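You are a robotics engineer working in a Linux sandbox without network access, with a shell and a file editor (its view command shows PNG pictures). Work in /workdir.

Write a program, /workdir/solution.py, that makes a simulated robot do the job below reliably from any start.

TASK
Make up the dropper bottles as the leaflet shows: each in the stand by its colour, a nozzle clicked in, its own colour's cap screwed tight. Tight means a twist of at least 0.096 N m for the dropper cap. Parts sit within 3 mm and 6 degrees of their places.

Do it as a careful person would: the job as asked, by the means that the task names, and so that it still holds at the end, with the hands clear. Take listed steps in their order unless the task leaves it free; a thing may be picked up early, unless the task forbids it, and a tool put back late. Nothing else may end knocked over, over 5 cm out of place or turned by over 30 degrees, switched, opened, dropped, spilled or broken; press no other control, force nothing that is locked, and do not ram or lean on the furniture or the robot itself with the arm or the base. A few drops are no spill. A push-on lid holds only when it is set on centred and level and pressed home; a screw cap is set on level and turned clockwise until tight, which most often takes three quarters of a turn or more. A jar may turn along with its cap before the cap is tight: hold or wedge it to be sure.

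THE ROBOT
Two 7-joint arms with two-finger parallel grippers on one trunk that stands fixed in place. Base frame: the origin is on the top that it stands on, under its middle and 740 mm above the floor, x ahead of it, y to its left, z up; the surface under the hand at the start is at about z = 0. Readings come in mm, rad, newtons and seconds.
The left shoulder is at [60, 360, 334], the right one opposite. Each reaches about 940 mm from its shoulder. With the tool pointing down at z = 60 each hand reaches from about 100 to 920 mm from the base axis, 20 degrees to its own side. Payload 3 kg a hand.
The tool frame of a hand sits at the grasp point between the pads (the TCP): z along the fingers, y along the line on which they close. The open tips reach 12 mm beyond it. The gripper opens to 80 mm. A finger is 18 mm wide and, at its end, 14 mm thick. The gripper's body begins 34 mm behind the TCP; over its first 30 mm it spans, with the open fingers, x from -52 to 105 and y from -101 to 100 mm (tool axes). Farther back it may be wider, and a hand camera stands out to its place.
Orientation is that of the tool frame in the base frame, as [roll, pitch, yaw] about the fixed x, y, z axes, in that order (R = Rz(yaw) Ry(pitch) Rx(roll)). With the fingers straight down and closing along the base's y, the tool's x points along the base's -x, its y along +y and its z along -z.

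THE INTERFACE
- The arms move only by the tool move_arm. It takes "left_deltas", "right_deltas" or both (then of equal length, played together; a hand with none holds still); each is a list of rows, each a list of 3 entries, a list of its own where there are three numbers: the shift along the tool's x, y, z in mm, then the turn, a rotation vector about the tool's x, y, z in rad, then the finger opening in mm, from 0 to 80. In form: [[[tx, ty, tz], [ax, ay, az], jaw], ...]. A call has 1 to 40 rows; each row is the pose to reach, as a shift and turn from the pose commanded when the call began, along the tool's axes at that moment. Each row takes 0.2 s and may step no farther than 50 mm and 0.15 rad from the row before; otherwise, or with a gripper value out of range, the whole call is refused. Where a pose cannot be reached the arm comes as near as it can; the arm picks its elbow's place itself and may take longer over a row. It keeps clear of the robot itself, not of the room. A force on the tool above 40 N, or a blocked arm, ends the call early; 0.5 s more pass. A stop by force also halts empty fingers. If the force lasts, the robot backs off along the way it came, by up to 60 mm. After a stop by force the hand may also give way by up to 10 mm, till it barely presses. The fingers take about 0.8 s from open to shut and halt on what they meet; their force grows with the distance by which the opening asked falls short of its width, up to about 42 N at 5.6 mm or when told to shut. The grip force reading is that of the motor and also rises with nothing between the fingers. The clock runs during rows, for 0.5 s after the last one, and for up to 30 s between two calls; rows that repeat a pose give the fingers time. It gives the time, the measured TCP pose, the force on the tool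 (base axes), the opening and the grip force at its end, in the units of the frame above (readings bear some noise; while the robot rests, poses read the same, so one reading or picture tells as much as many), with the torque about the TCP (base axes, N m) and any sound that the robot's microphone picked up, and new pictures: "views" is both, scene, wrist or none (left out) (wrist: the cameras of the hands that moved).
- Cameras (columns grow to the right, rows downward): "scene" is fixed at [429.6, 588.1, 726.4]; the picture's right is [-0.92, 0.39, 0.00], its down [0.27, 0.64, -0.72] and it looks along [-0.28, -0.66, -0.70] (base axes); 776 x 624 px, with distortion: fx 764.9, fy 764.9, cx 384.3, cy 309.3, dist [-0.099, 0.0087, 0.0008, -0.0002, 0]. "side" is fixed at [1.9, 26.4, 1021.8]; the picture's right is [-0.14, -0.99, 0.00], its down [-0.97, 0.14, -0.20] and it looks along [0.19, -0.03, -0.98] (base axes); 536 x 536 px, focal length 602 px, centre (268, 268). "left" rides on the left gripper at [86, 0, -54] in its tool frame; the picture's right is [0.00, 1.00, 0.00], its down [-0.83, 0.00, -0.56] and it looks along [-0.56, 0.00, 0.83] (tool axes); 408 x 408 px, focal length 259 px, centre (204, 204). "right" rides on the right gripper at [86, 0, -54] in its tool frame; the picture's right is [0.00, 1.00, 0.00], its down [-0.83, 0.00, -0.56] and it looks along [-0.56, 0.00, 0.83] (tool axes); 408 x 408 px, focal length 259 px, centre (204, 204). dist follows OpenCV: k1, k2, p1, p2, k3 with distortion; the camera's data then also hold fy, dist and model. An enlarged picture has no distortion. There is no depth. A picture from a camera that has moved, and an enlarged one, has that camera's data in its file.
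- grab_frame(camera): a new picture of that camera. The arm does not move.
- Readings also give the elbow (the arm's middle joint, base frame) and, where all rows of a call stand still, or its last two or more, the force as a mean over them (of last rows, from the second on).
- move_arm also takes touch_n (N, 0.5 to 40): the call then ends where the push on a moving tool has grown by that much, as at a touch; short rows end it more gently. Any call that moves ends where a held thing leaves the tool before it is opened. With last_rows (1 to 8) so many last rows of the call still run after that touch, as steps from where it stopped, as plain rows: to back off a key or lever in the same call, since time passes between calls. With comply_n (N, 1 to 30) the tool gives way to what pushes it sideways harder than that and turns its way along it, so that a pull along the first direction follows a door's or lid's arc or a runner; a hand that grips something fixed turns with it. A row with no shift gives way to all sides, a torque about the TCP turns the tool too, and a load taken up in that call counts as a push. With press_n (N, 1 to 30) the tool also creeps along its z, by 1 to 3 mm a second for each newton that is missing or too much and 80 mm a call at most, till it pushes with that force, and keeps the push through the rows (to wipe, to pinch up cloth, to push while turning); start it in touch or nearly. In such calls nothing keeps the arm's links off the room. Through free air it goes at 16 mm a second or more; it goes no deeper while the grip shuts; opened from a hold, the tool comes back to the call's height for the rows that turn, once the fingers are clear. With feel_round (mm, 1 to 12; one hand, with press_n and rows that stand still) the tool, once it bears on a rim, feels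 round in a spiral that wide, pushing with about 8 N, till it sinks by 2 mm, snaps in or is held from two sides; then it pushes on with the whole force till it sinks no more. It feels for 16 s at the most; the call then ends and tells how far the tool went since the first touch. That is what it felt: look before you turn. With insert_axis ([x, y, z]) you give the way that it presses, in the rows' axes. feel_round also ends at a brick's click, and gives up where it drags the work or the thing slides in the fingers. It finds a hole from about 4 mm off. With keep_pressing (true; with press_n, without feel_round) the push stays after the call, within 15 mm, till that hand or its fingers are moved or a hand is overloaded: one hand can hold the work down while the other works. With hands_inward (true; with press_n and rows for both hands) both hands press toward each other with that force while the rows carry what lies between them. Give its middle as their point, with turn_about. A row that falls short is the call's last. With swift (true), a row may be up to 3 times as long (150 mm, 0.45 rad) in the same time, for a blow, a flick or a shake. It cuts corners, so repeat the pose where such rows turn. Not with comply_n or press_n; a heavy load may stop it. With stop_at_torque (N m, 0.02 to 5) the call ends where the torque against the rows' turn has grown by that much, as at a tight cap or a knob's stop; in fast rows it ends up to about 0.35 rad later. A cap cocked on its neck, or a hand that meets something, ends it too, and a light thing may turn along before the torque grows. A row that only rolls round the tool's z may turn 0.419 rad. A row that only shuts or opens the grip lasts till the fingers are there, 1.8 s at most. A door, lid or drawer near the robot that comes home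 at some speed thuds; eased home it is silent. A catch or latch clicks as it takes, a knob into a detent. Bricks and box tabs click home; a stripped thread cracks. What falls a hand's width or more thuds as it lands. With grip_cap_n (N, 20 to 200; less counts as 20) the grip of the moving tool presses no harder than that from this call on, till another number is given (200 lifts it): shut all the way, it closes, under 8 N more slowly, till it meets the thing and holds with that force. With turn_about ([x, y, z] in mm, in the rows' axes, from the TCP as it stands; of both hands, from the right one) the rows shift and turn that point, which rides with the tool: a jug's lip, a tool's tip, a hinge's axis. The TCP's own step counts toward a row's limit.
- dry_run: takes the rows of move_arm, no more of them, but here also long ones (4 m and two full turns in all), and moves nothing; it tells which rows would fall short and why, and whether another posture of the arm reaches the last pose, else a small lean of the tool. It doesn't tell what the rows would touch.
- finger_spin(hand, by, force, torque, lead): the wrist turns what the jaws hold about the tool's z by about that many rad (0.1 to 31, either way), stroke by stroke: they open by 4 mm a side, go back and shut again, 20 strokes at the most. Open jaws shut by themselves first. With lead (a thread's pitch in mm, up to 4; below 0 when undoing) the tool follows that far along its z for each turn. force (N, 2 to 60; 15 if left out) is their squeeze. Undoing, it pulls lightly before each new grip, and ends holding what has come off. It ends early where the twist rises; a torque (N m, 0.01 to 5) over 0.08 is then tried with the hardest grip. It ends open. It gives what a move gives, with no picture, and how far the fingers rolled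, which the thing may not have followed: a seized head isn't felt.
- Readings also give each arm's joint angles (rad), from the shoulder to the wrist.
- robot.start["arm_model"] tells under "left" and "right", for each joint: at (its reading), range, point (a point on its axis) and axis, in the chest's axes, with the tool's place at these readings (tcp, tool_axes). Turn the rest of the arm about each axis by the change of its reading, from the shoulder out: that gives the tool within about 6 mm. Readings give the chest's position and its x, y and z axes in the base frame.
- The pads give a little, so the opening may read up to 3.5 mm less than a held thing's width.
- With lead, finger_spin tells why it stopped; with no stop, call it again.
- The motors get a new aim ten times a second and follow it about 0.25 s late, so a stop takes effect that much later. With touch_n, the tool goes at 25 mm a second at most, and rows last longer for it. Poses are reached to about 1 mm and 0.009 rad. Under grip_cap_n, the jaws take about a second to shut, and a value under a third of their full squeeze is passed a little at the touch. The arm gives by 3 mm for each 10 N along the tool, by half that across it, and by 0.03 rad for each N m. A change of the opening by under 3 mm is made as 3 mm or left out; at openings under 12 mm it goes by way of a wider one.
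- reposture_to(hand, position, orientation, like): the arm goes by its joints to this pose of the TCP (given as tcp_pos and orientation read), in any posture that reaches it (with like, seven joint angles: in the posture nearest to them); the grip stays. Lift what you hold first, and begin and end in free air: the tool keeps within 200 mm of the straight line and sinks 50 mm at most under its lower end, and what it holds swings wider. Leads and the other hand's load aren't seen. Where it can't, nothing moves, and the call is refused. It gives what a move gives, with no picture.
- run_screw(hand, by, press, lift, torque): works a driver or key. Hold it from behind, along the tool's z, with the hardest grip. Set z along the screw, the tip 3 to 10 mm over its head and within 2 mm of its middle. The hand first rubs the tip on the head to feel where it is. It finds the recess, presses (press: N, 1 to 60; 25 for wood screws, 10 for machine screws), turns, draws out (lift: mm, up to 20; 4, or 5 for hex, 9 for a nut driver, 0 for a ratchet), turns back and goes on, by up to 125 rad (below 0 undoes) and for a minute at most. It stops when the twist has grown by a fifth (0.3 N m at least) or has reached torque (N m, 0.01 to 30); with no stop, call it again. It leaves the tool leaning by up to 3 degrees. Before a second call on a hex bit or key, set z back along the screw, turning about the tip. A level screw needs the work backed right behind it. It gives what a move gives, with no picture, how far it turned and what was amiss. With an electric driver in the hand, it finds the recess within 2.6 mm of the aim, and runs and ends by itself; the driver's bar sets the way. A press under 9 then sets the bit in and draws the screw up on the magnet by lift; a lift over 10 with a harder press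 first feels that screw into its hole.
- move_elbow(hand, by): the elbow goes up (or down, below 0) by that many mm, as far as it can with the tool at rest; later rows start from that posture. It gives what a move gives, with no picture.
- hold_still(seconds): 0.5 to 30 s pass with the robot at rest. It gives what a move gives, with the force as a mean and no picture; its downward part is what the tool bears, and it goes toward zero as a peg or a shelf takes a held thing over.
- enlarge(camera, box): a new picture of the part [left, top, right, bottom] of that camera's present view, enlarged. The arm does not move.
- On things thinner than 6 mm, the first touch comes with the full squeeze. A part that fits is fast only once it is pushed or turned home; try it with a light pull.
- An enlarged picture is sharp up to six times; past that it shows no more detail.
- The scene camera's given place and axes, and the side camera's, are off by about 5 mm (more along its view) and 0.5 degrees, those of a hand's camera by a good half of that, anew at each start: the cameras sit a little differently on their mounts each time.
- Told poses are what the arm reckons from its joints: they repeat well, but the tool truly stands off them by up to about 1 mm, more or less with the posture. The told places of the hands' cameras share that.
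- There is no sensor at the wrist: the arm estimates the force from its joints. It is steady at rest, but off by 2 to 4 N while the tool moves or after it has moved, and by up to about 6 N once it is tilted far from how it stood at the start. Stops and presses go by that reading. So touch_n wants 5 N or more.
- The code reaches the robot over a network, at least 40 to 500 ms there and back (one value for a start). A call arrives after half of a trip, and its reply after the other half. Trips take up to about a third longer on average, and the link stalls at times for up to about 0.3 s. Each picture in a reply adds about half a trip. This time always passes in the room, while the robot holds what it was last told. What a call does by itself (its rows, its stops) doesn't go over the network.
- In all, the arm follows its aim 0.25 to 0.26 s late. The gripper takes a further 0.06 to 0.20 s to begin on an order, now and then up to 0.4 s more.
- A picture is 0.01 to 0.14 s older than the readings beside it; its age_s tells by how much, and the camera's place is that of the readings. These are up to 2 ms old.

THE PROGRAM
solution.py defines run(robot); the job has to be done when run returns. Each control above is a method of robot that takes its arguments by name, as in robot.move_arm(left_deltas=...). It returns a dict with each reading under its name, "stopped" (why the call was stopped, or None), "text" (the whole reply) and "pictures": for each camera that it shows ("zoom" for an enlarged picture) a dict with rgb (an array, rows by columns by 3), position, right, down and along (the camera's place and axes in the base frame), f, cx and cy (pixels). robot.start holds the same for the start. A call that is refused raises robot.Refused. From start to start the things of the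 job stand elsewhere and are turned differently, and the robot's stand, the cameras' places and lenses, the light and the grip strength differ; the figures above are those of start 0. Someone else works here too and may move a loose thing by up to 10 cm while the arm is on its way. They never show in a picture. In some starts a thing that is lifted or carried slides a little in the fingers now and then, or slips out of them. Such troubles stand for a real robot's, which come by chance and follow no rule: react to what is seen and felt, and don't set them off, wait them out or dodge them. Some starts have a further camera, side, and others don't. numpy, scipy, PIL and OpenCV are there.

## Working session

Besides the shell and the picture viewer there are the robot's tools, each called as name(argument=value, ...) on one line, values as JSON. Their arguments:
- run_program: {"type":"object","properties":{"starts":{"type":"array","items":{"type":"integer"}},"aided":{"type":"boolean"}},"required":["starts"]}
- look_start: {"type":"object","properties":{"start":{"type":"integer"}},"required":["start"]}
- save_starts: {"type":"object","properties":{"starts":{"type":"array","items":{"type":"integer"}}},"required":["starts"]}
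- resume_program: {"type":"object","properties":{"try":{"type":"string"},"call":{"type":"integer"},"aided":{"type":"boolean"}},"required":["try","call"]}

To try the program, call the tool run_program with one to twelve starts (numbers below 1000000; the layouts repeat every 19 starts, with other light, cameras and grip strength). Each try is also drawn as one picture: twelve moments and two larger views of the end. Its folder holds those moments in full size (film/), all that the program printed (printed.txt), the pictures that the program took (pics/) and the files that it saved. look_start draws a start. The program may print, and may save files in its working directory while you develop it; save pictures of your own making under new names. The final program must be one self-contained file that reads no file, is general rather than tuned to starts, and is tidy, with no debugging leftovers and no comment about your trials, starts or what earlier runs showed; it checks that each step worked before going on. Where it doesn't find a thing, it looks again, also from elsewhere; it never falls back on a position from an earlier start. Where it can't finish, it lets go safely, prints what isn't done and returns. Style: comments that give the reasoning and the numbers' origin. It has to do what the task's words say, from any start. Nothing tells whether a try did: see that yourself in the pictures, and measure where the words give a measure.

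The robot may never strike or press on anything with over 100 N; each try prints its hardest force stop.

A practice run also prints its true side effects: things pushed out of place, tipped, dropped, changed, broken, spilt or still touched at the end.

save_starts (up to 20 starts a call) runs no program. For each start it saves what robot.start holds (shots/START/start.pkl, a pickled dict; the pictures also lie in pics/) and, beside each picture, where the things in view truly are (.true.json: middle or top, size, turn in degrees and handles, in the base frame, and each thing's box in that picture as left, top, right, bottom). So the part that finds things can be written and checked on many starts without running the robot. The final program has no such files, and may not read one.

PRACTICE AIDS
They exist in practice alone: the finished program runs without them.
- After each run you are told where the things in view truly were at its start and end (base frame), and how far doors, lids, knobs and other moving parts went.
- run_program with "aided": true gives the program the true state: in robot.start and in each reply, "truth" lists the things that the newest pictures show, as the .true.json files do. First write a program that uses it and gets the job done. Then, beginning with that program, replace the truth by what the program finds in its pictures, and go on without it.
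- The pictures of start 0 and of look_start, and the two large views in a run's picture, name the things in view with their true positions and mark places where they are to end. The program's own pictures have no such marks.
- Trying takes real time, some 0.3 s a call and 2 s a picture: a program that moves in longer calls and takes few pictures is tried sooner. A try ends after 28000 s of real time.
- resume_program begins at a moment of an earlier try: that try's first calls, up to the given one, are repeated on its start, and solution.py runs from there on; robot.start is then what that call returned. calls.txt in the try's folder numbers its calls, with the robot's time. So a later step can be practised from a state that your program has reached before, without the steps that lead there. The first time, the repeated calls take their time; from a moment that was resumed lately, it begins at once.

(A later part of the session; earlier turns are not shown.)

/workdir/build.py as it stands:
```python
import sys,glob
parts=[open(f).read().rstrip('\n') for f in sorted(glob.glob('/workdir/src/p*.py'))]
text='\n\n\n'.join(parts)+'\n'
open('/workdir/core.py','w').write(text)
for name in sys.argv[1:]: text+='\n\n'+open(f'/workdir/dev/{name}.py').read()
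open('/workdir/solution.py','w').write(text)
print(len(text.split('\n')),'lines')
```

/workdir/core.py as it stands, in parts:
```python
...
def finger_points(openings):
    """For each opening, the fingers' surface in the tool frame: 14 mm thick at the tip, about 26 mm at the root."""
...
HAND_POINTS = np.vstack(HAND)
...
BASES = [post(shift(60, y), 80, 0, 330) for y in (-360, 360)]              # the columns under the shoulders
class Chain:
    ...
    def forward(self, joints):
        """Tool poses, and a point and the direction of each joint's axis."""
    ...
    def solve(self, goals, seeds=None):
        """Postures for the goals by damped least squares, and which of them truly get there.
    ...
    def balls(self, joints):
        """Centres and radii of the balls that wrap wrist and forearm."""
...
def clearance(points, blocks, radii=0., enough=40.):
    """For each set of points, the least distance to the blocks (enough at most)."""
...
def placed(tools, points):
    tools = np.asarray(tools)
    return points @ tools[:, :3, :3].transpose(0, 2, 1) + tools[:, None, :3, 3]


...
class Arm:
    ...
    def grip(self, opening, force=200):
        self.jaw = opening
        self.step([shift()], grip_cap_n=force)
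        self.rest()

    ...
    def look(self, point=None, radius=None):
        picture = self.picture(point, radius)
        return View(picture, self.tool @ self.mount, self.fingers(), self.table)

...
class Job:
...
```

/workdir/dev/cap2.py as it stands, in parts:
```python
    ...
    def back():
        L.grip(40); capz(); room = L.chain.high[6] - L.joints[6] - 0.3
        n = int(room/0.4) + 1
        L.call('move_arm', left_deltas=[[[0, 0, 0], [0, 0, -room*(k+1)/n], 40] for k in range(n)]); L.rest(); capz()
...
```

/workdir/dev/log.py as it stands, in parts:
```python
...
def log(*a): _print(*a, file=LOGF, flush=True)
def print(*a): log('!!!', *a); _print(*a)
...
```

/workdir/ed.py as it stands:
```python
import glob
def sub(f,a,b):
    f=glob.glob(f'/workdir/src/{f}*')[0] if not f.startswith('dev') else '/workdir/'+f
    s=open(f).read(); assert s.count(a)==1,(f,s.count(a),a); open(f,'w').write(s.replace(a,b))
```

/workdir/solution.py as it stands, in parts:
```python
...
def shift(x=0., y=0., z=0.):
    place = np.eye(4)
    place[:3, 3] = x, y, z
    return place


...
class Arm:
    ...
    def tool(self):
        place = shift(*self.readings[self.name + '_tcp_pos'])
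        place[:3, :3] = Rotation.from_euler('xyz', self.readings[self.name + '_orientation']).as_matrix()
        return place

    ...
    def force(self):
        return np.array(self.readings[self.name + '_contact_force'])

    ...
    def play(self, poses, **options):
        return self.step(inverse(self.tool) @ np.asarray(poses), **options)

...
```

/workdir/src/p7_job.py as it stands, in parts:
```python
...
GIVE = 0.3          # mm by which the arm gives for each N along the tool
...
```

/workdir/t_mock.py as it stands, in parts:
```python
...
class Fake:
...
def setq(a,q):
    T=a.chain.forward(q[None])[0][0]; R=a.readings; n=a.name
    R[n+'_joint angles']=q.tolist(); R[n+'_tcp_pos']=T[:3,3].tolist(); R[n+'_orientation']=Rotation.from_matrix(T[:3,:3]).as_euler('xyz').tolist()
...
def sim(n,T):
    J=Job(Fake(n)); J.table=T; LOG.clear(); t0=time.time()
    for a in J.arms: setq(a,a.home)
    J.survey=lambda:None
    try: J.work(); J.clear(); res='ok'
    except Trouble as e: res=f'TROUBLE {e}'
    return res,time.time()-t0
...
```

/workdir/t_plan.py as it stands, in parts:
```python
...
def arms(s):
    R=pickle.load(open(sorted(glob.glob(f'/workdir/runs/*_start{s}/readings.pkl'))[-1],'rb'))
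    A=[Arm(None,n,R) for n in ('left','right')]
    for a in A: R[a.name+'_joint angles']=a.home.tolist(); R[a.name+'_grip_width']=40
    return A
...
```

run_program(starts=[44,40], aided=true)

```text
start 44: the program ran to its end; ended at 358 s after 233 calls; force stops 0; side effects: none; picture: runs/065_start44/film.png
truly, at the start (base frame, mm): bottle stand middle [257.0, 11.0, 13.0], turned -154.0 degrees; paint bottle middle [90.0, 156.0, 39.0], turned -97.0 degrees; paint bottle middle [446.0, 189.0, 39.0], turned -82.0 degrees; paint bottle middle [287.0, 207.0, 39.0], turned 149.0 degrees; dropper nozzle middle [417.0, 10.0, 6.0], turned 158.0 degrees; dropper cap middle [488.0, -328.0, 13.0], turned 4.0 degrees; dropper nozzle middle [456.0, -127.0, 6.0], turned -50.0 degrees; dropper cap middle [206.0, -234.0, 13.0], turned 48.0 degrees; dropper nozzle middle [476.0, -268.0, 6.0], turned -62.0 degrees; dropper cap middle [378.0, -305.0, 13.0], turned -96.0 degrees; box lid middle [595.0, 460.0, 147.0], turned -90.0 degrees; storage box middle [595.0, 460.0, 76.0], turned -90.0 degrees; paint pot middle [630.0, -470.0, 44.0], turned -93.0 degrees; dropper leaflet middle [609.0, 6.0, 133.0], turned -88.0 degrees; paint pot middle [580.0, -560.0, 44.0], turned -66.0 degrees; nozzle holder middle [330.0, -175.0, 8.0], turned -90.0 degrees
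truly, at the end (base frame, mm): bottle stand middle [257.0, 11.0, 13.0], turned -154.0 degrees; paint bottle middle [90.0, 156.0, 39.0], turned -97.0 degrees; paint bottle middle [446.0, 189.0, 39.0], turned -82.0 degrees; paint bottle middle [287.0, 207.0, 39.0], turned 149.0 degrees; dropper nozzle middle [417.0, 10.0, 6.0], turned 158.0 degrees; dropper cap middle [488.0, -328.0, 13.0], turned 4.0 degrees; dropper nozzle middle [335.0, -80.0, 6.0], turned 55.0 degrees; dropper cap middle [206.0, -234.0, 13.0], turned 48.0 degrees; dropper nozzle middle [476.0, -268.0, 6.0], turned -62.0 degrees; dropper cap middle [378.0, -305.0, 13.0], turned -96.0 degrees
placed nozzle 76 -7 180 left cost 8.1 left -0.5 [ 6.3 -1.   1.4]
   lies at [75. -9.  6.] [-0.95 -0.16 -0.27] [np.float64(14.4)]
   relocate True
cannot place nozzle 78 13 60 12
cannot place nozzle 70 0 120 6
cannot place nozzle 58 -40 240 89
cannot place nozzle 80 0 0 8

start 40: the program ran to its end; ended at 378 s after 246 calls; force stops 0; side effects: none; picture: runs/065_start40/film.png
truly, at the start (base frame, mm): bottle stand middle [368.0, 42.0, 13.0], turned -118.0 degrees; paint bottle middle [329.0, 236.0, 39.0], turned -64.0 degrees; paint bottle middle [436.0, 192.0, 39.0], turned 87.0 degrees; paint bottle middle [234.0, 31.0, 39.0], turned 86.0 degrees; dropper nozzle middle [148.0, -57.0, 6.0], turned -152.0 degrees; dropper cap middle [386.0, -292.0, 13.0], turned 40.0 degrees; dropper nozzle middle [343.0, -211.0, 6.0], turned -112.0 degrees; dropper cap middle [274.0, -299.0, 13.0], turned 141.0 degrees; dropper nozzle middle [431.0, -164.0, 6.0], turned -180.0 degrees; dropper cap middle [215.0, -212.0, 13.0], turned -67.0 degrees; dropper leaflet middle [599.0, 20.0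, 133.0], turned -86.0 degrees; paint pot middle [630.0, -470.0, 44.0], turned -93.0 degrees; box lid middle [595.0, 460.0, 147.0], turned -90.0 degrees; nozzle holder middle [330.0, -175.0, 8.0], turned -90.0 degrees; paint pot middle [580.0, -560.0, 44.0], turned -66.0 degrees; storage box middle [595.0, 460.0, 76.0], turned -90.0 degrees
truly, at the end (base frame, mm): bottle stand middle [368.0, 42.0, 13.0], turned -118.0 degrees; paint bottle middle [329.0, 236.0, 39.0], turned -64.0 degrees; paint bottle middle [436.0, 192.0, 39.0], turned 87.0 degrees; paint bottle middle [234.0, 31.0, 39.0], turned 86.0 degrees; dropper nozzle middle [148.0, -57.0, 6.0], turned -152.0 degrees; dropper cap middle [386.0, -292.0, 13.0], turned 40.0 degrees; dropper nozzle middle [460.0, -360.0, 6.0], turned 93.0 degrees; dropper cap middle [274.0, -299.0, 13.0], turned 141.0 degrees; dropper nozzle middle [431.0, -164.0, 6.0], turned -180.0 degrees; dropper cap middle [215.0, -212.0, 13.0], turned -67.0 degrees
placed nozzle 76 -7 180 left cost 4.8 left 0.5 [ 0.6  0.7 -2.2]
   lies at [77. -6.  6.] [-0.96  0.   -0.26] [np.float64(4.9)]
   relocate True
cannot place nozzle 78 13 60 32
cannot place nozzle 70 0 120 64
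cannot place nozzle 58 -40 240 56
cannot place nozzle 80 0 0 58
```

```bash
cd /workdir && python build.py > /dev/null; grep -n "PRESS\|before \|pressed \|!!!" runs/061_start79/log.txt | cut -c1-160; awk '/^PUT_IN.*yellow/{c++} c==2' runs/061_start79/log.txt | cut -c1-170 | head -70
```

```text
91:!!! the red cap is no longer where it was; looking again
291:PRESS t=659 real=637 right
361:PRESS t=799 real=799 right
380:PRESS t=830 real=847 right
398:PRESS t=858 real=894 right
410:!!! the nozzle does not go in; looking again
462:PRESS t=996 real=1044 right
538:PRESS t=1144 real=1213 left
920:!!! All three bottles are made up.
PUT_IN t=791 real=783 right yellow
      793.8 r reposture_to   p=[320.2, 5.3, 131.2] F=[1.3, 0.9, 1.1] Mz=-0.02 w=10.7 DQ=0.06 
   look_at_seat neck #51 match=0.83 fits=9 d=[-0.02  1.55  0.  ] w=[ 0.  0. -0.] at=[320.51   7.26   3.9 ]
CHECK_HOLD t=795 real=791 right
   measure_held nozzle #52 match=0.92 fits=1 d=[-1.24 -0.13  1.26] w=[ 0.   -0.03  0.  ] at=[320.12   6.59 115.34]
      798.0 r move_arm 2 {'touch_n': 10.0} p=[320.8, 7.5, 109.9] F=[1.4, 0.9, 1.2] Mz=-0.04 w=10.7  
CHECK_HOLD t=799 real=797 right
   measure_held nozzle #53 match=0.87 fits=1 d=[-0.56  0.06  1.05] w=[-0.   -0.06  0.  ] at=[320.29   8.59  93.82]
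PRESS t=799 real=799 right
      801.5 r move_arm 1  p=[320.4, 7.6, 107.6] F=[1.7, 1.1, 0.8] Mz=-0.07 w=10.7  
      803.8 r move_arm 1  p=[320.5, 7.4, 105.8] F=[2.0, 1.2, 1.2] Mz=-0.22 w=10.7  
      806.2 r move_arm 1  p=[321.2, 7.9, 104.8] F=[1.9, 0.7, 3.8] Mz=-0.16 w=10.7  
      808.6 r move_arm 1  p=[321.2, 8.3, 104.8] F=[0.7, 0.2, 9.6] Mz=-0.15 w=10.7  
      811.0 r move_arm 1  p=[321.0, 7.4, 104.4] F=[1.8, 0.2, 12.6] Mz=-0.12 w=10.7  
      813.4 r move_arm 1  p=[321.1, 7.3, 104.2] F=[1.2, -0.4, 16.0] Mz=-0.1 w=10.7  
      815.7 r move_arm 1  p=[321.0, 7.8, 104.1] F=[2.7, -1.7, 20.5] Mz=-0.15 w=10.7  
      818.0 r move_arm 1  p=[321.1, 8.3, 103.9] F=[1.5, -2.1, 25.3] Mz=-0.16 w=10.7  
      820.3 r move_arm 1  p=[321.0, 7.8, 103.9] F=[2.3, 0.7, 8.5] Mz=-0.11 w=10.7  
   -> False
      822.0 r move_arm 2  p=[319.9, 6.9, 128.8] F=[2.3, 1.0, -1.0] Mz=-0.2 w=10.7  
   look_at_seat neck #54 match=0.84 fits=9 d=[-0.23  1.32  0.  ] w=[ 0.  0. -0.] at=[320.3    7.03   3.9 ]
CHECK_HOLD t=823 real=837 right
   measure_held nozzle #55 match=0.98 fits=1 d=[-1.91  0.01  1.09] w=[ 0.01 -0.08  0.  ] at=[319.59   9.8  113.17]
      826.1 r move_arm 1 {'touch_n': 10.0} p=[320.2, 6.7, 110.2] F=[1.7, 2.6, 1.1] Mz=-0.09 w=10.7  
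      828.5 r move_arm 1  p=[320.1, 7.3, 109.5] F=[1.0, 1.8, 0.4] Mz=-0.04 w=10.7  
CHECK_HOLD t=830 real=845 right
   measure_held nozzle #56 match=0.90 fits=1 d=[-2.19 -0.1   0.9 ] w=[ 0.01 -0.08  0.  ] at=[319.51   9.99  93.45]
PRESS t=830 real=847 right
      831.8 r move_arm 1  p=[320.3, 7.1, 107.8] F=[0.9, 1.9, 1.2] Mz=0.0 w=10.7  
      834.2 r move_arm 1  p=[320.3, 7.1, 105.9] F=[1.7, 1.1, 1.0] Mz=0.01 w=10.7  
      836.6 r move_arm 1  p=[320.3, 7.3, 104.1] F=[1.7, 1.2, 1.6] Mz=0.01 w=10.7  
      838.9 r move_arm 1  p=[320.4, 7.6, 104.1] F=[1.2, 0.2, 6.3] Mz=0.06 w=10.7  
      841.3 r move_arm 1  p=[320.6, 7.7, 104.1] F=[0.0, 0.9, 10.2] Mz=-0.06 w=10.7  
      843.6 r move_arm 1  p=[320.7, 7.6, 103.9] F=[0.9, 0.0, 14.7] Mz=-0.09 w=10.7  
      845.9 r move_arm 1  p=[320.6, 7.6, 103.8] F=[2.1, 1.1, 20.6] Mz=-0.1 w=10.7  
      848.3 r move_arm 1  p=[320.7, 7.8, 103.8] F=[1.7, -0.1, 24.1] Mz=-0.07 w=10.7  
      850.8 r move_arm 1  p=[320.7, 7.5, 103.9] F=[2.7, 0.9, 8.7] Mz=-0.09 w=10.7  
   -> False
      852.6 r move_arm 2  p=[320.0, 6.3, 129.3] F=[1.5, 1.4, -0.7] Mz=-0.16 w=10.7  
   look_at_seat neck #57 match=0.83 fits=9 d=[-0.1   1.52  0.  ] w=[ 0.  0. -0.] at=[320.43   7.24   3.9 ]
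CHECK_HOLD t=854 real=885 right
   measure_held nozzle #58 match=0.98 fits=1 d=[-2.02 -0.19  0.7 ] w=[-0.   -0.07 -0.  ] at=[319.41   9.13 113.34]
      856.7 r move_arm 1 {'touch_n': 10.0} p=[320.2, 6.7, 109.8] F=[1.7, 1.0, 0.8] Mz=0.01 w=10.7  
CHECK_HOLD t=858 real=892 right
   measure_held nozzle #59 match=0.92 fits=1 d=[-2.16 -0.04  0.81] w=[-0.   -0.07 -0.  ] at=[319.55   9.55  94.06]
PRESS t=858 real=894 right
      860.2 r move_arm 1  p=[320.0, 7.7, 107.9] F=[1.2, 1.5, 1.1] Mz=-0.01 w=10.7  
      862.6 r move_arm 1  p=[320.5, 6.7, 105.7] F=[0.6, 1.5, 1.2] Mz=-0.07 w=10.7  
      864.9 r move_arm 1  p=[320.3, 7.1, 103.9] F=[1.3, 1.5, 1.3] Mz=-0.01 w=10.7  
      867.2 r move_arm 1  p=[320.3, 6.9, 103.8] F=[0.6, 2.3, 5.2] Mz=0.08 w=10.7  
      869.6 r move_arm 1  p=[320.3, 7.1, 103.8] F=[1.4, 1.2, 9.6] Mz=-0.03 w=10.7  
      871.9 r move_arm 1  p=[320.4, 7.3, 103.8] F=[1.2, 0.1, 14.3] Mz=-0.06 w=10.7  
      874.2 r move_arm 1  p=[320.6, 7.3, 103.7] F=[0.5, 1.3, 17.9] Mz=-0.05 w=10.7  
      876.6 r move_arm 1  p=[320.5, 7.4, 103.5] F=[1.4, -0.1, 23.2] Mz=-0.09 w=10.7  
      878.9 r move_arm 1  p=[320.7, 7.7, 103.8] F=[2.5, 0.8, 6.8] Mz=-0.01 w=10.7  
   -> False
      880.6 r move_arm 2  p=[319.8, 7.2, 129.2] F=[2.0, 2.1, 0.1] Mz=-0.23 w=10.7  
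!!! the nozzle does not go in; looking again
CLEAR t=881 real=931 ()
PUT_DOWN t=881 real=931 right
      882.3 r reposture_to   p=[320.9, 7.6, 180.7] F=[2.4, 1.8, -0.9] Mz=-0.1 w=10.7  
      884.5 r reposture_to   p=[299.3, 240.8, 179.8] F=[1.5, 0.8, 0.3] Mz=-0.08 w=10.7 DQ=0.06 
      886.0 r reposture_to   p=[299.6, 240.0, 62.3] F=[2.1, 2.3, 1.4] Mz=-0.06 w=10.7  
LOWER t=886 real=939 right
      890.7 r move_arm 18 {'touch_n': 8} p=[300.6, 240.3, 23.0] F=[2.5, 1.9, 2.0] Mz=-0.05 w=10.7  ["stopped in row 18 (right hand): the force on the tool changed by as m
   -> 0.8555483361598277
      893.3 r move_arm 1 {'grip_cap_n': 200} p=[300.5, 240.4, 23.0] F=[2.6, 2.1, 1.7] Mz=-0.04 w=20.7  
      896.8 r move_arm 7  p=[300.0, 239.7, 112.6] F=[1.5, 1.2, 0.1] Mz=-0.09 w=20.7  
   measure_resting nozzle #60 match=0.90 fits=1 d=[0.38 2.23 0.04] w=[-0. -0.  0.] at=[300.4  242.22   7.9 ]
      901.8 r reposture_to   p=[319.8, -400.2, 609.8] F=[1.8, 2.1, 1.2] Mz=-0.06 w=20.7  
```

```bash
cd /workdir && python - <<'EOF'
import glob,re,collections
C=collections.Counter()
for f in sorted(glob.glob('runs/0[4-6]*_start*/log.txt')):
    seq=None; inpress=False; out=[]
    for l in open(f):
        if l.startswith('PUT_IN'): seq=[]; out.append(seq)
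        if l.startswith('PRESS'): inpress=True
        elif l.startswith('   ->') and inpress:
            inpress=False
            if seq is not None: seq.append(l.split()[-1][0])
        elif l.startswith(('LOWER','CLEAR')): inpress=False
    for s in out:
        if s: C[''.join(s)]+=1
        if len(s)>1 or s==['F']: print(f,''.join(s))
print(C)
EOF
diff src_bak_059/p7_job.py src/p7_job.py
```

```text
runs/041_start55/log.txt FFF
runs/042_start47/log.txt FFT
runs/061_start79/log.txt FFF
Counter({'T': 92, 'FFF': 2, 'FFT': 1})
194a195
>         A nozzle's plug has play, so even when it is home it may lean by 0.04 rad or so.
196c197
<         shape = NECK if kind == 'bottle' else SHAPES[kind]
---
>         shape, play = NECK if kind == 'bottle' else SHAPES[kind], 0.04 * (kind == 'nozzle')
202,203c203,204
<         starts = [(shift(*ahead * view.camera[:2, 1], z) @ seat, 0)
<                   for z in range(0, over + 1, 4) for ahead in (0, -2, 2)]
---
>         starts = [(shift(*view.camera[:2, :2] @ (right, ahead), z) @ seat, 0)
>                   for right, ahead, z in corners((0, -2, 2), (0, -2, 2), range(0, over + 1, 4))]
210c211
<             place, match = fit([view], shape, start, (aside, aside, over, tilt, tilt, 0), 3, blocks)
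---
>             place, match = fit([view], shape, start, (aside, aside, over, *[max(tilt, play)] * 2, 0), 3, blocks)
509a511
>         Under the push the hand swings 2 mm outward, which would set the nozzle askew, so each step steers it back.
511c513
<         idle, arm.sounds, touched = arm.force[2], '', -np.inf
---
>         idle, centre, steered, arm.sounds, touched = arm.force[2], arm.tool[:2, 3], np.zeros(2), '', -np.inf
513c515,516
<             stopped = arm.play([shift(z=-2) @ arm.tool])['stopped']
---
>             steer = 0.8 * (centre - arm.tool[:2, 3])
>             stopped, steered = arm.play([shift(*steer, -2) @ arm.tool])['stopped'], steered + steer
521c524
<         arm.play([shift(z=GIVE * max(push, 0)) @ arm.tool])
---
>         arm.play([shift(*-steered, GIVE * max(push, 0)) @ arm.tool])
```

```bash
cd /workdir && cat > /tmp/ch.py <<'EOF'
from ed import sub
sub('p7','''        Under the push the hand swings 2 mm outward, which would set the nozzle askew, so each step steers it back.
''','')
sub('p7',"idle, centre, steered, arm.sounds, touched = arm.force[2], arm.tool[:2, 3], np.zeros(2), '', -np.inf","idle, arm.sounds, touched = arm.force[2], '', -np.inf")
sub('p7','''            steer = 0.8 * (centre - arm.tool[:2, 3])
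            stopped, steered = arm.play([shift(*steer, -2) @ arm.tool])['stopped'], steered + steer
''','''            stopped = arm.play([shift(z=-2) @ arm.tool])['stopped']
''')
sub('p7',"arm.play([shift(*-steered, GIVE * max(push, 0)) @ arm.tool])","arm.play([shift(z=GIVE * max(push, 0)) @ arm.tool])")
EOF
PYTHONPATH=.:$PYTHONPATH python /tmp/ch.py; python build.py; awk 'length>120' solution.py; diff src_bak_059/p7_job.py src/p7_job.py | wc -l
(timeout 560 python -u t_mock.py q 19 27 37 14 12 13 > /tmp/m1.txt 2>&1 & timeout 560 python -u t_mock.py q 16 15 17 22 23 24 > /tmp/m2.txt 2>&1; wait); cat /tmp/m1.txt /tmp/m2.txt | cut -c1-200
```

```text
2211 lines
16
there is no free way for the left arm; planning anew
== 19 ok 59 
   yellow cap[ 257. -365.] l:move/31/2.5 >>>PUT[ 460. -320.] 
   nozzle[ 137. -170.] l:move/33/4.2 >>>PUT[300.  80.] 
   nozzle[326. -87.] l:move/17/1.7 >>>>>>PUT[300. 120.] 
== 27 ok 45 
   nozzle[356. -54.] l:move/32/3.8 >>>>PUT[ 340. -360.] 
   nozzle[ 340. -360.] l:give/12/1.6 >>>SHORT meet[390.  10. 106.] >>>>>>
== 37 ok 46 
   nozzle[ 263. -169.] l:give/12/0.3 >>>>>PUT[340. 360.] 
   nozzle[ 342. -179.] l:move/13/3.5 >>>>>PUT[380. 240.] 
== 14 ok 49 
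   red cap[ 346. -383.] l:move/26/0.4 >>>PUT[ 380. -360.] 
   nozzle[ 369. -184.] l:move/31/3.8 >>>>PUT[340. 120.] 
   nozzle[ 154. -246.] l:move/19/3.6 >>>PUT[340. 280.] 
   yellow cap[ 248. -323.] l:move/26/0.9 >>>>>>PUT[380.  40.] 
== 12 ok 44 
   nozzle[470. -22.] r:move/17/2.1 >>>>PUT[ 340. -320.] 
   nozzle[107.  34.] r:move/17/3.3 >>>>>PUT[340. 360.] 
== 13 ok 31 
   nozzle[ 430. -138.] l:move/18/3.0 >>>PUT[ 460. -360.] 
== 16 ok 50 
   nozzle[ 306. -110.] l:move/22/4.3 >>>>PUT[ 340. -360.] 
   nozzle[126.   5.] r:move/12/3.0 >>>>>>PUT[ 420. -280.] 
   nozzle[322. -42.] r:move/31/4.6 >>PUT[380.  40.] 
== 15 ok 43 
   nozzle[460.  28.] r:move/33/3.5 >>>>PUT[ 380. -240.] 
   nozzle[ 97. 127.] r:move/17/2.0 >>PUT[ 300. -120.] 
   yellow cap[110. -22.] l:move/43/4.6 >>>>>PUT[ 300. -200.] 
== 17 ok 120 
   nozzle[169. -54.] l:move/17/0.4 >>PUT[220. -80.] 
   yellow cap[ 123. -226.] l:move/30/3.9 >PUT[ 123. -226.] 
   yellow cap[ 123. -226.] l:move/43/4.3 >>>>>PUT[ 380. -360.] 
== 22 ok 38 
   nozzle[415.  12.] r:move/33/3.6 >>>>PUT[340. 360.] 
   red cap[ 402. -242.] l:move/26/0.3 >>>PUT[ 420. -320.] 
== 23 ok 46 
   nozzle[200. -95.] l:move/17/0.3 >>>>PUT[ 340. -360.] 
   yellow cap[  85. -121.] l:move/26/0.7 >>>>>>PUT[ 460. -320.] 
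== 24 ok 29 
   yellow cap[ 219. -246.] l:move/26/0.7 >>PUT[ 340. -320.] 
```

```bash
cd /workdir && mkdir -p /tmp/old && cat src_bak_059/p*.py > /tmp/old/core.py && cp t_mock.py sv.py layouts.py /tmp/old/ && ln -sfn /workdir/v /tmp/old/v && cd /tmp/old && (timeout 560 python -u t_mock.py q 17 27 > /tmp/m1.txt 2>&1 & cd /workdir; timeout 560 python -u t_mock.py q 26 29 30 33 34 35 > /tmp/m2.txt 2>&1; wait); cat /tmp/m1.txt /tmp/m2.txt | cut -c1-200
```

```text
Traceback (most recent call last):
  File "/tmp/old/t_mock.py", line 47, in <module>
    res,t=sim(n,pickle.load(open(f'v/world{n}.pkl','rb')))
                            ~~~~^^^^^^^^^^^^^^^^^^^^^^^^
FileNotFoundError: [Errno 2] No such file or directory: 'v/world17.pkl'
== 26 ok 31 
   yellow cap[ 233. -269.] l:move/43/3.3 >>PUT[ 340. -360.] 
== 29 ok 28 
   nozzle[ 438. -164.] l:move/33/3.3 >>>>PUT[420. 240.] 
== 30 ok 44 
   nozzle[ 227. -269.] l:move/33/3.5 >>>PUT[ 340. -120.] 
   red cap[ 527. -289.] r:move/43/4.1 >>>>>>>PUT[340. 280.] 
   yellow cap[ 174. -202.] l:move/33/2.9 >>>>PUT[ 220. -160.] 
== 33 ok 42 
   nozzle[ 369. -183.] l:move/31/3.8 >>>>>PUT[340. 120.] 
   red cap[ 346. -382.] l:move/26/0.3 >>>>PUT[ 380. -360.] 
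   yellow cap[ 248. -322.] l:move/26/0.9 >>>>PUT[340. 280.] 
   nozzle[ 154. -245.] l:move/19/3.6 >>>>>>PUT[340.  40.] 
== 34 ok 42 
   yellow cap[110. -21.] l:move/43/4.7 >>>>PUT[ 300. -240.] 
   nozzle[460.  30.] r:move/33/3.5 >>>>>PUT[ 460. -240.] 
   nozzle[ 97. 128.] r:move/17/1.9 >>>>PUT[ 300. -120.] 
== 35 ok 45 
   nozzle[322. -42.] r:move/31/4.6 >>>>PUT[ 380. -320.] 
   nozzle[127.   6.] r:move/12/2.9 >>>>PUT[380.  80.] 
   nozzle[ 306. -109.] l:move/24/4.4 >>>>>PUT[ 460. -280.] 
```

```bash
cd /tmp/old && ls -la | head; rm -rf /tmp/old/v; ln -s /workdir/v /tmp/old/v; ls v/world17.pkl; timeout 500 python -u t_mock.py q 17 27 | cut -c1-200
```

```text
total 136
drwxr-xr-x 3 agent agent   4096 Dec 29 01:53 .
drwxrwxrwt 5 root  root    4096 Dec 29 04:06 ..
-rw-r--r-- 1 agent agent 114493 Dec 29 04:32 core.py
-rw-r--r-- 1 agent agent   1314 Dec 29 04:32 layouts.py
-rw-r--r-- 1 agent agent   1554 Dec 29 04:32 sv.py
-rw-r--r-- 1 agent agent   2500 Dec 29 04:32 t_mock.py
drwxr-xr-x 2 agent agent   4096 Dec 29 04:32 v
v/world17.pkl
== 17 ok 41 
   nozzle[169. -54.] l:move/17/0.4 >>PUT[220. -80.] 
   yellow cap[ 123. -226.] l:move/46/6.0 >>>>>PUT[ 380. -360.] 
== 27 ok 37 
   nozzle[356. -54.] l:move/32/3.8 >>>>PUT[ 340. -360.] 
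```

```bash
cd /workdir && cat > /tmp/e9.py <<'EOF'
from t_mock import *
import core
_r=core.route; N=[0]
def route(arm,goal,blocks):
    try: return _r(arm,goal,blocks)
    except Changed:
        N[0]+=1
        if N[0]==1: pickle.dump((arm.name,arm.joints,goal,blocks,arm.load,arm.opening,arm.trail),open('/tmp/route.pkl','wb')); sys.exit()
        raise
core.route=route
sim(17,pickle.load(open('v/world17.pkl','rb')))
EOF
PYTHONPATH=.:$PYTHONPATH python /tmp/e9.py; cat > /tmp/e10.py <<'EOF'
from t_mock import *
name,q,goal,blocks,load,opening,trail=pickle.load(open('/tmp/route.pkl','rb'))
J=Job(Fake(17)); a=J.arms[name!='left']; setq(a,q); a.load=load; a.grip(opening)
print(a.tool,q,goal,a.chain.forward(goal[None])[0][0][:3,3])
def rooms(joints):
    tools=a.chain.forward(joints)[0]; P=placed(tools,np.vstack([finger_points(opening)[0],HAND_POINTS])); b,r=a.chain.balls(joints)
    H=np.array([clearance(P,[x]) for x in blocks+BASES]); A=np.array([clearance(b,[x],r) for x in blocks])
    return [(int(h.argmin()),round(h.min()),int(x.argmin()),round(x.min())) for h,x in zip(H.T,A.T)]
for k,b in enumerate(blocks+BASES): print(k,getattr(b,'place',np.zeros((4,4)))[:3,3].round(),end='; ')
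print(); print(rooms(q[None]))
for back in (0,90):
  for h in (0,130,180,250,340):
    o=a.tool@shift(z=-back); o[2,3]=max(o[2,3],h); r,ok=a.chain.solve([o],q); print(back,h,ok,rooms(np.linspace(q,r[0],6)))
print('trail',[rooms(t[::max(1,len(t)//8)]) for t in trail[-3:]])
EOF
PYTHONPATH=.:$PYTHONPATH python /tmp/e10.py
```

```text
[[  -0.26    0.96    0.05  115.64]
 [   0.94    0.27   -0.19 -211.18]
 [  -0.2     0.     -0.98   56.47]
 [   0.      0.      0.      1.  ]] [ 1.45  0.52  0.01  2.24 -0.19  0.19  0.34] [ 1.15  0.97  0.    1.35  0.05  0.62 -0.19] [ 372.85 -345.59   56.95]
0 [-75.   0. 594.]; 1 [-22.   0.  97.]; 2 [ 0.  0. 44.]; 3 [ 0.  0. 20.]; 4 [ 20. 360.   0.]; 5 [  20. -360.    0.]; 6 [0. 0. 0.]; 7 [613. -36. 106.]; 8 [589. -38.   0.]; 9 [247.  81.  13.]; 10 [ 331. -175.    8.]; 11 [315. -86.   7.]; 12 [317. -88.   8.]; 13 [303. -75.   3.]; 14 [399. -43.   7.]; 15 [401. -44.   8.]; 16 [383. -40.   3.]; 17 [ 260. -283.   13.]; 18 [ 433. -228.   12.]; 19 [269. 287.  28.]; 20 [269. 287.  67.]; 21 [276. 226.  29.]; 22 [275. 226.  68.]; 23 [406. 178.  28.]; 24 [406. 178.  67.]; 25 [226. -81.   8.]; 26 [228. -82.   8.]; 27 [210. -77.   3.]; 28 [1219.    0.    0.]; 29 [  60. -360.  165.]; 30 [   8. -354.  489.]; 31 [ 127. -368.  738.]; 32 [  60. -360.  334.]; 33 [ 319. -447.  607.]; 34 [ 326. -453.  629.]; 35 [ 319. -352.  607.]; 36 [ 326. -347.  629.]; 37 [ 340. -400.  674.]; 38 [ 375. -400.  659.]; 39 [ 273. -400.  701.]; 40 [ 375. -400.  787.]; 41 [  60. -360.  165.]; 42 [ 60. 360. 165.]; 
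[(29, 34, 32, 6)]
0 0 [ True] [(29, 34, 32, 6), (29, 34, 32, 6), (29, 34, 32, 6), (29, 34, 32, 6), (29, 34, 32, 6), (29, 34, 32, 6)]
0 130 [ True] [(29, 34, 32, 6), (29, 33, 32, 2), (29, 32, 32, -4), (29, 32, 32, -7), (29, 33, 32, -7), (29, 34, 32, -9)]
0 180 [ True] [(29, 34, 32, 6), (29, 31, 32, -4), (29, 29, 32, -10), (29, 29, 32, -13), (32, 12, 32, -14), (32, -8, 32, -11)]
0 250 [ True] [(29, 34, 32, 6), (29, 27, 32, -11), (29, 23, 32, -19), (32, -5, 32, -21), (32, -24, 32, -17), (32, -21, 32, -11)]
0 340 [ True] [(29, 34, 32, 6), (29, 19, 32, -19), (32, 0, 32, -31), (32, -35, 32, -31), (32, -32, 32, -16), (32, -13, 32, 33)]
90 0 [ True] [(29, 34, 32, 6), (29, 36, 32, 3), (29, 39, 32, 0), (0, 40, 32, 2), (0, 40, 32, 3), (32, 25, 32, 6)]
90 130 [ True] [(29, 34, 32, 6), (29, 36, 32, 3), (29, 39, 32, 0), (0, 40, 32, 2), (0, 40, 32, 3), (32, 25, 32, 6)]
90 180 [ True] [(29, 34, 32, 6), (29, 34, 32, -1), (29, 36, 32, -3), (32, 35, 32, -4), (32, 12, 32, 0), (32, 3, 32, 6)]
90 250 [ True] [(29, 34, 32, 6), (29, 30, 32, -8), (29, 30, 32, -13), (32, -6, 32, -11), (32, -13, 32, -4), (32, -5, 32, 6)]
90 340 [ True] [(29, 34, 32, 6), (29, 22, 32, -16), (32, -2, 32, -25), (32, -29, 32, -22), (32, -23, 32, -5), (32, -1, 0, 40)]
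trail [[(0, 40, 0, 40), (0, 40, 0, 40), (0, 40, 0, 40), (0, 40, 0, 40), (0, 40, 0, 40), (0, 40, 0, 40), (0, 40, 0, 40), (0, 40, 0, 40), (0, 40, 0, 40)], [(0, 40, 0, 40), (27, 40, 0, 40), (25, 35, 0, 40), (25, 32, 0, 40), (26, 29, 0, 40), (26, 26, 0, 40), (26, 25, 0, 40), (26, 26, 0, 40)], [(0, 40, 0, 40), (0, 40, 0, 40), (0, 40, 0, 40), (0, 40, 0, 40), (0, 40, 0, 40), (0, 40, 0, 40), (0, 40, 32, 32), (0, 40, 32, 21), (0, 40, 32, 11)]]
```

```bash
cd /workdir && python build.py && rm -rf src_bak_066 && cp -r src src_bak_066 && md5sum solution.py && grep -c "log(\|pickle\|truth" solution.py
```

```text
2211 lines
eac897d836b251eb90c22b31c40eebeb  solution.py
2
```

run_program(starts=[89,90,91,92,93,95])

```text
start 89: the program ran to its end; ended at 1800 s after 1151 calls; force stops 0; side effects: none; picture: runs/066_start89/film.png
truly, at the start (base frame, mm): bottle stand middle [347.0, 10.0, 13.0], turned 175.0 degrees; paint bottle middle [306.0, 234.0, 39.0], turned 9.0 degrees; paint bottle middle [415.0, 122.0, 39.0], turned 102.0 degrees; paint bottle middle [105.0, 166.0, 39.0], turned -155.0 degrees; dropper nozzle middle [220.0, -94.0, 6.0], turned -177.0 degrees; dropper cap middle [378.0, -291.0, 13.0], turned 127.0 degrees; dropper nozzle middle [329.0, -106.0, 6.0], turned 152.0 degrees; dropper cap middle [130.0, -101.0, 13.0], turned 87.0 degrees; dropper nozzle middle [429.0, -138.0, 6.0], turned 37.0 degrees; dropper cap middle [304.0, -230.0, 22.0], turned -92.0 degrees; box lid middle [595.0, 460.0, 147.0], turned -90.0 degrees; paint pot middle [630.0, -470.0, 44.0], turned -93.0 degrees; storage box middle [595.0, 460.0, 76.0], turned -90.0 degrees; dropper leaflet middle [590.0, -44.0, 133.0], turned -84.0 degrees; paint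 pot middle [580.0, -560.0, 44.0], turned -66.0 degrees; nozzle holder middle [330.0, -175.0, 8.0], turned -90.0 degrees
truly, at the end (base frame, mm): bottle stand middle [349.0, 11.0, 13.0], turned 175.0 degrees; paint bottle middle [412.0, -5.0, 43.0], turned -95.0 degrees; paint bottle middle [348.0, 0.0, 43.0], turned 84.0 degrees; paint bottle middle [284.0, 7.0, 43.0], turned -97.0 degrees; dropper nozzle middle [284.0, 7.0, 92.0], turned -173.0 degrees; dropper cap middle [412.0, -5.0, 90.0], turned 154.0 degrees; dropper nozzle middle [348.0, 0.0, 92.0], turned -66.0 degrees; dropper cap middle [348.0, 0.0, 90.0], turned 47.0 degrees; dropper nozzle middle [412.0, -5.0, 92.0], turned -171.0 degrees; dropper cap middle [284.0, 7.0, 90.0], turned -83.0 degrees
the yellow bottle slipped out of the right hand; looking again
the red cap is no longer where it was; looking again
the red cap cannot be taken as planned; planning anew
All three bottles are made up.

start 90: the program ran to its end; ended at 1467 s after 1133 calls; force stops 0; side effects: none; picture: runs/066_start90/film.png
truly, at the start (base frame, mm): bottle stand middle [261.0, -43.0, 13.0], turned -38.0 degrees; paint bottle middle [84.0, 151.0, 39.0], turned 86.0 degrees; paint bottle middle [488.0, 154.0, 39.0], turned -69.0 degrees; paint bottle middle [207.0, 181.0, 39.0], turned 83.0 degrees; dropper nozzle middle [153.0, -246.0, 6.0], turned -154.0 degrees; dropper cap middle [346.0, -383.0, 13.0], turned -106.0 degrees; dropper nozzle middle [405.0, -276.0, 6.0], turned -156.0 degrees; dropper cap middle [246.0, -323.0, 13.0], turned 138.0 degrees; dropper nozzle middle [368.0, -183.0, 6.0], turned 44.0 degrees; dropper cap middle [412.0, -222.0, 13.0], turned 138.0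 degrees; dropper leaflet middle [563.0, -108.0, 133.0], turned -87.0 degrees; paint pot middle [630.0, -520.0, 44.0], turned -93.0 degrees; paint pot middle [580.0, -610.0, 44.0], turned -66.0 degrees; box lid middle [595.0, 410.0, 147.0], turned -90.0 degrees; nozzle holder middle [292.0, -216.0, 8.0], turned -93.0 degrees
truly, at the end (base frame, mm): bottle stand middle [262.0, -42.0, 13.0], turned -38.0 degrees; paint bottle middle [217.0, 5.0, 43.0], turned 140.0 degrees; paint bottle middle [268.0, -34.0, 43.0], turned 141.0 degrees; paint bottle middle [319.0, -74.0, 43.0], turned 51.0 degrees; dropper nozzle middle [319.0, -74.0, 92.0], turned 141.0 degrees; dropper cap middle [217.0, 5.0, 90.0], turned 77.0 degrees; dropper nozzle middle [217.0, 5.0, 92.0], turned -174.0 degrees; dropper cap middle [268.0, -34.0, 90.0], turned -146.0 degrees; dropper nozzle middle [268.0, -34.0, 92.0], turned 78.0 degrees; dropper cap middle [319.0, -74.0, 90.0], turned 57.0 degrees
the blue bottle has slid in the right hand; planning anew
All three bottles are made up.

start 91: the program ran to its end; ended at 1776 s after 1373 calls; force stops 0; side effects: none; picture: runs/066_start91/film.png
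truly, at the start (base frame, mm): bottle stand middle [261.0, 211.0, 13.0], turned -170.0 degrees; paint bottle middle [177.0, 427.0, 39.0], turned -105.0 degrees; paint bottle middle [385.0, 336.0, 39.0], turned -57.0 degrees; paint bottle middle [280.0, 377.0, 39.0], turned 100.0 degrees; dropper nozzle middle [96.0, 128.0, 6.0], turned -148.0 degrees; dropper cap middle [427.0, -88.0, 13.0], turned 0.0 degrees; dropper nozzle middle [384.0, 88.0, 6.0], turned -17.0 degrees; dropper cap middle [109.0, -21.0, 13.0], turned -93.0 degrees; dropper nozzle middle [459.0, 30.0, 6.0], turned 42.0 degrees; dropper cap middle [179.0, -106.0, 13.0], turned 11.0 degrees; box lid middle [595.0, 660.0, 147.0], turned -90.0 degrees; dropper leaflet middle [601.0, 198.0, 133.0], turned -93.0 degrees; storage box middle [595.0, 660.0, 76.0], turned -90.0 degrees; nozzle holder middle [330.0, 25.0, 8.0], turned -90.0 degrees; paint pot middle [630.0, -270.0, 44.0], turned -93.0 degrees
truly, at the end (base frame, mm): bottle stand middle [262.0, 213.0, 13.0], turned -170.0 degrees; paint bottle middle [327.0, 214.0, 43.0], turned 98.0 degrees; paint bottle middle [264.0, 203.0, 43.0], turned 10.0 degrees; paint bottle middle [201.0, 192.0, 43.0], turned -172.0 degrees; dropper nozzle middle [327.0, 215.0, 92.0], turned -171.0 degrees; dropper cap middle [327.0, 214.0, 90.0], turned 51.0 degrees; dropper nozzle middle [264.0, 203.0, 92.0], turned -169.0 degrees; dropper cap middle [264.0, 203.0, 90.0], turned 56.0 degrees; dropper nozzle middle [201.0, 192.0, 92.0], turned -54.0 degrees; dropper cap middle [201.0, 192.0, 90.0], turned 8.0 degrees
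the nozzle slipped out of the right hand; looking again
the yellow cap is no longer where it was; looking again
the blue bottle has slid in the right hand; planning anew
the red bottle slipped out of the left hand; looking again
All three bottles are made up.

start 92: the program ran to its end; ended at 1540 s after 1158 calls; force stops 0; side effects: none; picture: runs/066_start92/film.png
truly, at the start (base frame, mm): bottle stand middle [231.0, 80.0, 13.0], turned -84.0 degrees; paint bottle middle [159.0, 450.0, 39.0], turned 105.0 degrees; paint bottle middle [326.0, 251.0, 39.0], turned 10.0 degrees; paint bottle middle [233.0, 331.0, 39.0], turned 31.0 degrees; dropper nozzle middle [126.0, 5.0, 6.0], turned 64.0 degrees; dropper cap middle [397.0, -151.0, 13.0], turned 138.0 degrees; dropper nozzle middle [304.0, -110.0, 6.0], turned -54.0 degrees; dropper cap middle [150.0, -153.0, 13.0], turned 140.0 degrees; dropper nozzle middle [321.0, -42.0, 6.0], turned 121.0 degrees; dropper cap middle [291.0, -194.0, 13.0], turned -111.0 degrees; box lid middle [545.0, 560.0, 147.0], turned -90.0 degrees; dropper leaflet middle [545.0, 122.0, 133.0], turned -86.0 degrees; storage box middle [545.0, 560.0, 76.0], turned -90.0 degrees; paint pot middle [580.0, -370.0, 44.0], turned -93.0 degrees; paint pot middle [530.0, -460.0, 44.0], turned -66.0 degrees; nozzle holder middle [280.0, -75.0, 8.0], turned -90.0 degrees
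truly, at the end (base frame, mm): bottle stand middle [231.0, 82.0, 13.0], turned -84.0 degrees; paint bottle middle [234.0, 147.0, 43.0], turned 95.0 degrees; paint bottle middle [241.0, 83.0, 43.0], turned 94.0 degrees; paint bottle middle [248.0, 19.0, 43.0], turned -84.0 degrees; dropper nozzle middle [248.0, 19.0, 92.0], turned 142.0 degrees; dropper cap middle [234.0, 147.0, 90.0], turned 176.0 degrees; dropper nozzle middle [241.0, 83.0, 92.0], turned -86.0 degrees; dropper cap middle [241.0, 83.0, 90.0], turned 65.0 degrees; dropper nozzle middle [234.0, 147.0, 92.0], turned -116.0 degrees; dropper cap middle [248.0, 19.0, 90.0], turned 65.0 degrees
the red cap is no longer where it was; looking again
All three bottles are made up.

start 93: the program ran to its end; ended at 1298 s after 1012 calls; force stops 0; side effects: none; picture: runs/066_start93/film.png
truly, at the start (base frame, mm): bottle stand middle [246.0, 81.0, 13.0], turned -164.0 degrees; paint bottle middle [268.0, 286.0, 39.0], turned -162.0 degrees; paint bottle middle [405.0, 178.0, 39.0], turned -88.0 degrees; paint bottle middle [274.0, 226.0, 39.0], turned -61.0 degrees; dropper nozzle middle [168.0, -54.0, 6.0], turned 120.0 degrees; dropper cap middle [431.0, -228.0, 13.0], turned -122.0 degrees; dropper nozzle middle [309.0, -82.0, 6.0], turned -178.0 degrees; dropper cap middle [121.0, -225.0, 13.0], turned 120.0 degrees; dropper nozzle middle [392.0, -42.0, 6.0], turned 128.0 degrees; dropper cap middle [258.0, -283.0, 13.0], turned 94.0 degrees; box lid middle [595.0, 460.0, 147.0], turned -90.0 degrees; storage box middle [595.0, 460.0, 76.0], turned -90.0 degrees; dropper leaflet middle [584.0, -38.0, 133.0], turned -86.0 degrees; paint pot middle [630.0, -470.0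, 44.0], turned -93.0 degrees; nozzle holder middle [330.0, -175.0, 8.0], turned -90.0 degrees
truly, at the end (base frame, mm): bottle stand middle [247.0, 83.0, 13.0], turned -165.0 degrees; paint bottle middle [311.0, 90.0, 43.0], turned 105.0 degrees; paint bottle middle [250.0, 73.0, 43.0], turned -75.0 degrees; paint bottle middle [188.0, 56.0, 43.0], turned -75.0 degrees; dropper nozzle middle [311.0, 91.0, 92.0], turned -152.0 degrees; dropper cap middle [311.0, 90.0, 90.0], turned -135.0 degrees; dropper nozzle middle [188.0, 56.0, 92.0], turned -164.0 degrees; dropper cap middle [250.0, 73.0, 90.0], turned 75.0 degrees; dropper nozzle middle [250.0, 73.0, 92.0], turned -150.0 degrees; dropper cap middle [188.0, 56.0, 90.0], turned 75.0 degrees
All three bottles are made up.

start 95: the program ran to its end; ended at 1344 s after 1008 calls; force stops 0; side effects: none; picture: runs/066_start95/film.png
truly, at the start (base frame, mm): bottle stand middle [172.0, 28.0, 13.0], turned 131.0 degrees; paint bottle middle [129.0, 237.0, 39.0], turned 61.0 degrees; paint bottle middle [321.0, 211.0, 39.0], turned 42.0 degrees; paint bottle middle [238.0, 222.0, 39.0], turned -115.0 degrees; dropper nozzle middle [138.0, -169.0, 6.0], turned 164.0 degrees; dropper cap middle [357.0, -293.0, 13.0], turned -48.0 degrees; dropper nozzle middle [327.0, -87.0, 6.0], turned 26.0 degrees; dropper cap middle [257.0, -365.0, 13.0], turned 110.0 degrees; dropper nozzle middle [367.0, -227.0, 6.0], turned -22.0 degrees; dropper cap middle [253.0, -273.0, 13.0], turned 103.0 degrees; dropper leaflet middle [503.0, 30.0, 133.0], turned -89.0 degrees; paint pot middle [530.0, -470.0, 44.0], turned -93.0 degrees; box lid middle [495.0, 460.0, 147.0], turned -90.0 degrees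; paint pot middle [480.0, -560.0, 44.0], turned -66.0 degrees; storage box middle [495.0, 460.0, 76.0], turned -90.0 degrees
truly, at the end (base frame, mm): bottle stand middle [173.0, 29.0, 13.0], turned 131.0 degrees; paint bottle middle [207.0, -26.0, 43.0], turned 41.0 degrees; paint bottle middle [165.0, 23.0, 43.0], turned 39.0 degrees; paint bottle middle [124.0, 71.0, 43.0], turned -49.0 degrees; dropper nozzle middle [207.0, -26.0, 92.0], turned 173.0 degrees; dropper cap middle [207.0, -26.0, 90.0], turned 70.0 degrees; dropper nozzle middle [124.0, 71.0, 92.0], turned -127.0 degrees; dropper cap middle [165.0, 23.0, 90.0], turned 95.0 degrees; dropper nozzle middle [165.0, 23.0, 92.0], turned -126.0 degrees; dropper cap middle [124.0, 71.0, 90.0], turned 86.0 degrees
All three bottles are made up.
```

```bash
cd /workdir; cat ends.py; grep -n "log(\|pickle\|truth" solution.py; ls runs/066_start89/ runs/066_start89/film; ls runs/066_start89/pics | tail -3
```

```text
"""Crops round the stand of the last scene/large views of each try in a batch."""
import sys,glob,cv2,numpy as np
ims=[]
for d in sorted(glob.glob(f'runs/{sys.argv[1]}_start*')):
    im=cv2.imread(d+'/film.png'); ims.append((d,im)); 
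print(ims[0][1].shape)
257:        red, green, blue = cv2.split(np.log(cv2.GaussianBlur(self.rgb.astype(np.float32), (0, 0), 0.8) + 8))
1101:            rim, bore = (np.log(np.median(sample(view.rgb, pixels).max(1)) + 8.) for pixels in (rim, bore))
runs/066_start89/:
calls.txt
film
film.png
pics
printed.txt
solution.py

runs/066_start89/film:
00_0s.png
01_46s.png
02_111s.png
03_178s.png
04_278s.png
05_428s.png
06_653s.png
07_802s.png
08_991s.png
09_1224s.png
10_1507s.png
11_1800s.png
992_zoom.png
999_zoom.json
999_zoom.png
```

```bash
cd /workdir && cat > ends.py <<'EOF'
"""The last film moment of each try in a batch, side by side, plus the program's last close look."""
import sys,glob,cv2,numpy as np
ims=[]
for d in sorted(glob.glob(f'runs/{sys.argv[1]}_start*')):
    im=cv2.imread(sorted(glob.glob(d+'/film/*.png'))[-1]); h,w=im.shape[:2]
    im=cv2.resize(im,(int(w*500/h),500),interpolation=cv2.INTER_CUBIC); out=np.zeros((500,660,3),np.uint8); x=max((im.shape[1]-660)//2,0); im=im[:,x:x+660]; out[:,:im.shape[1]]=im
    cv2.putText(out,d.split('_')[-1],(5,22),0,0.8,(0,255,255),2); ims.append(out)
while len(ims)%3: ims.append(ims[0]*0)
cv2.imwrite('v/ends.png',np.vstack([np.hstack(ims[k:k+3]) for k in range(0,len(ims),3)]))
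EOF
python ends.py 066
```

```text
(no output)
```

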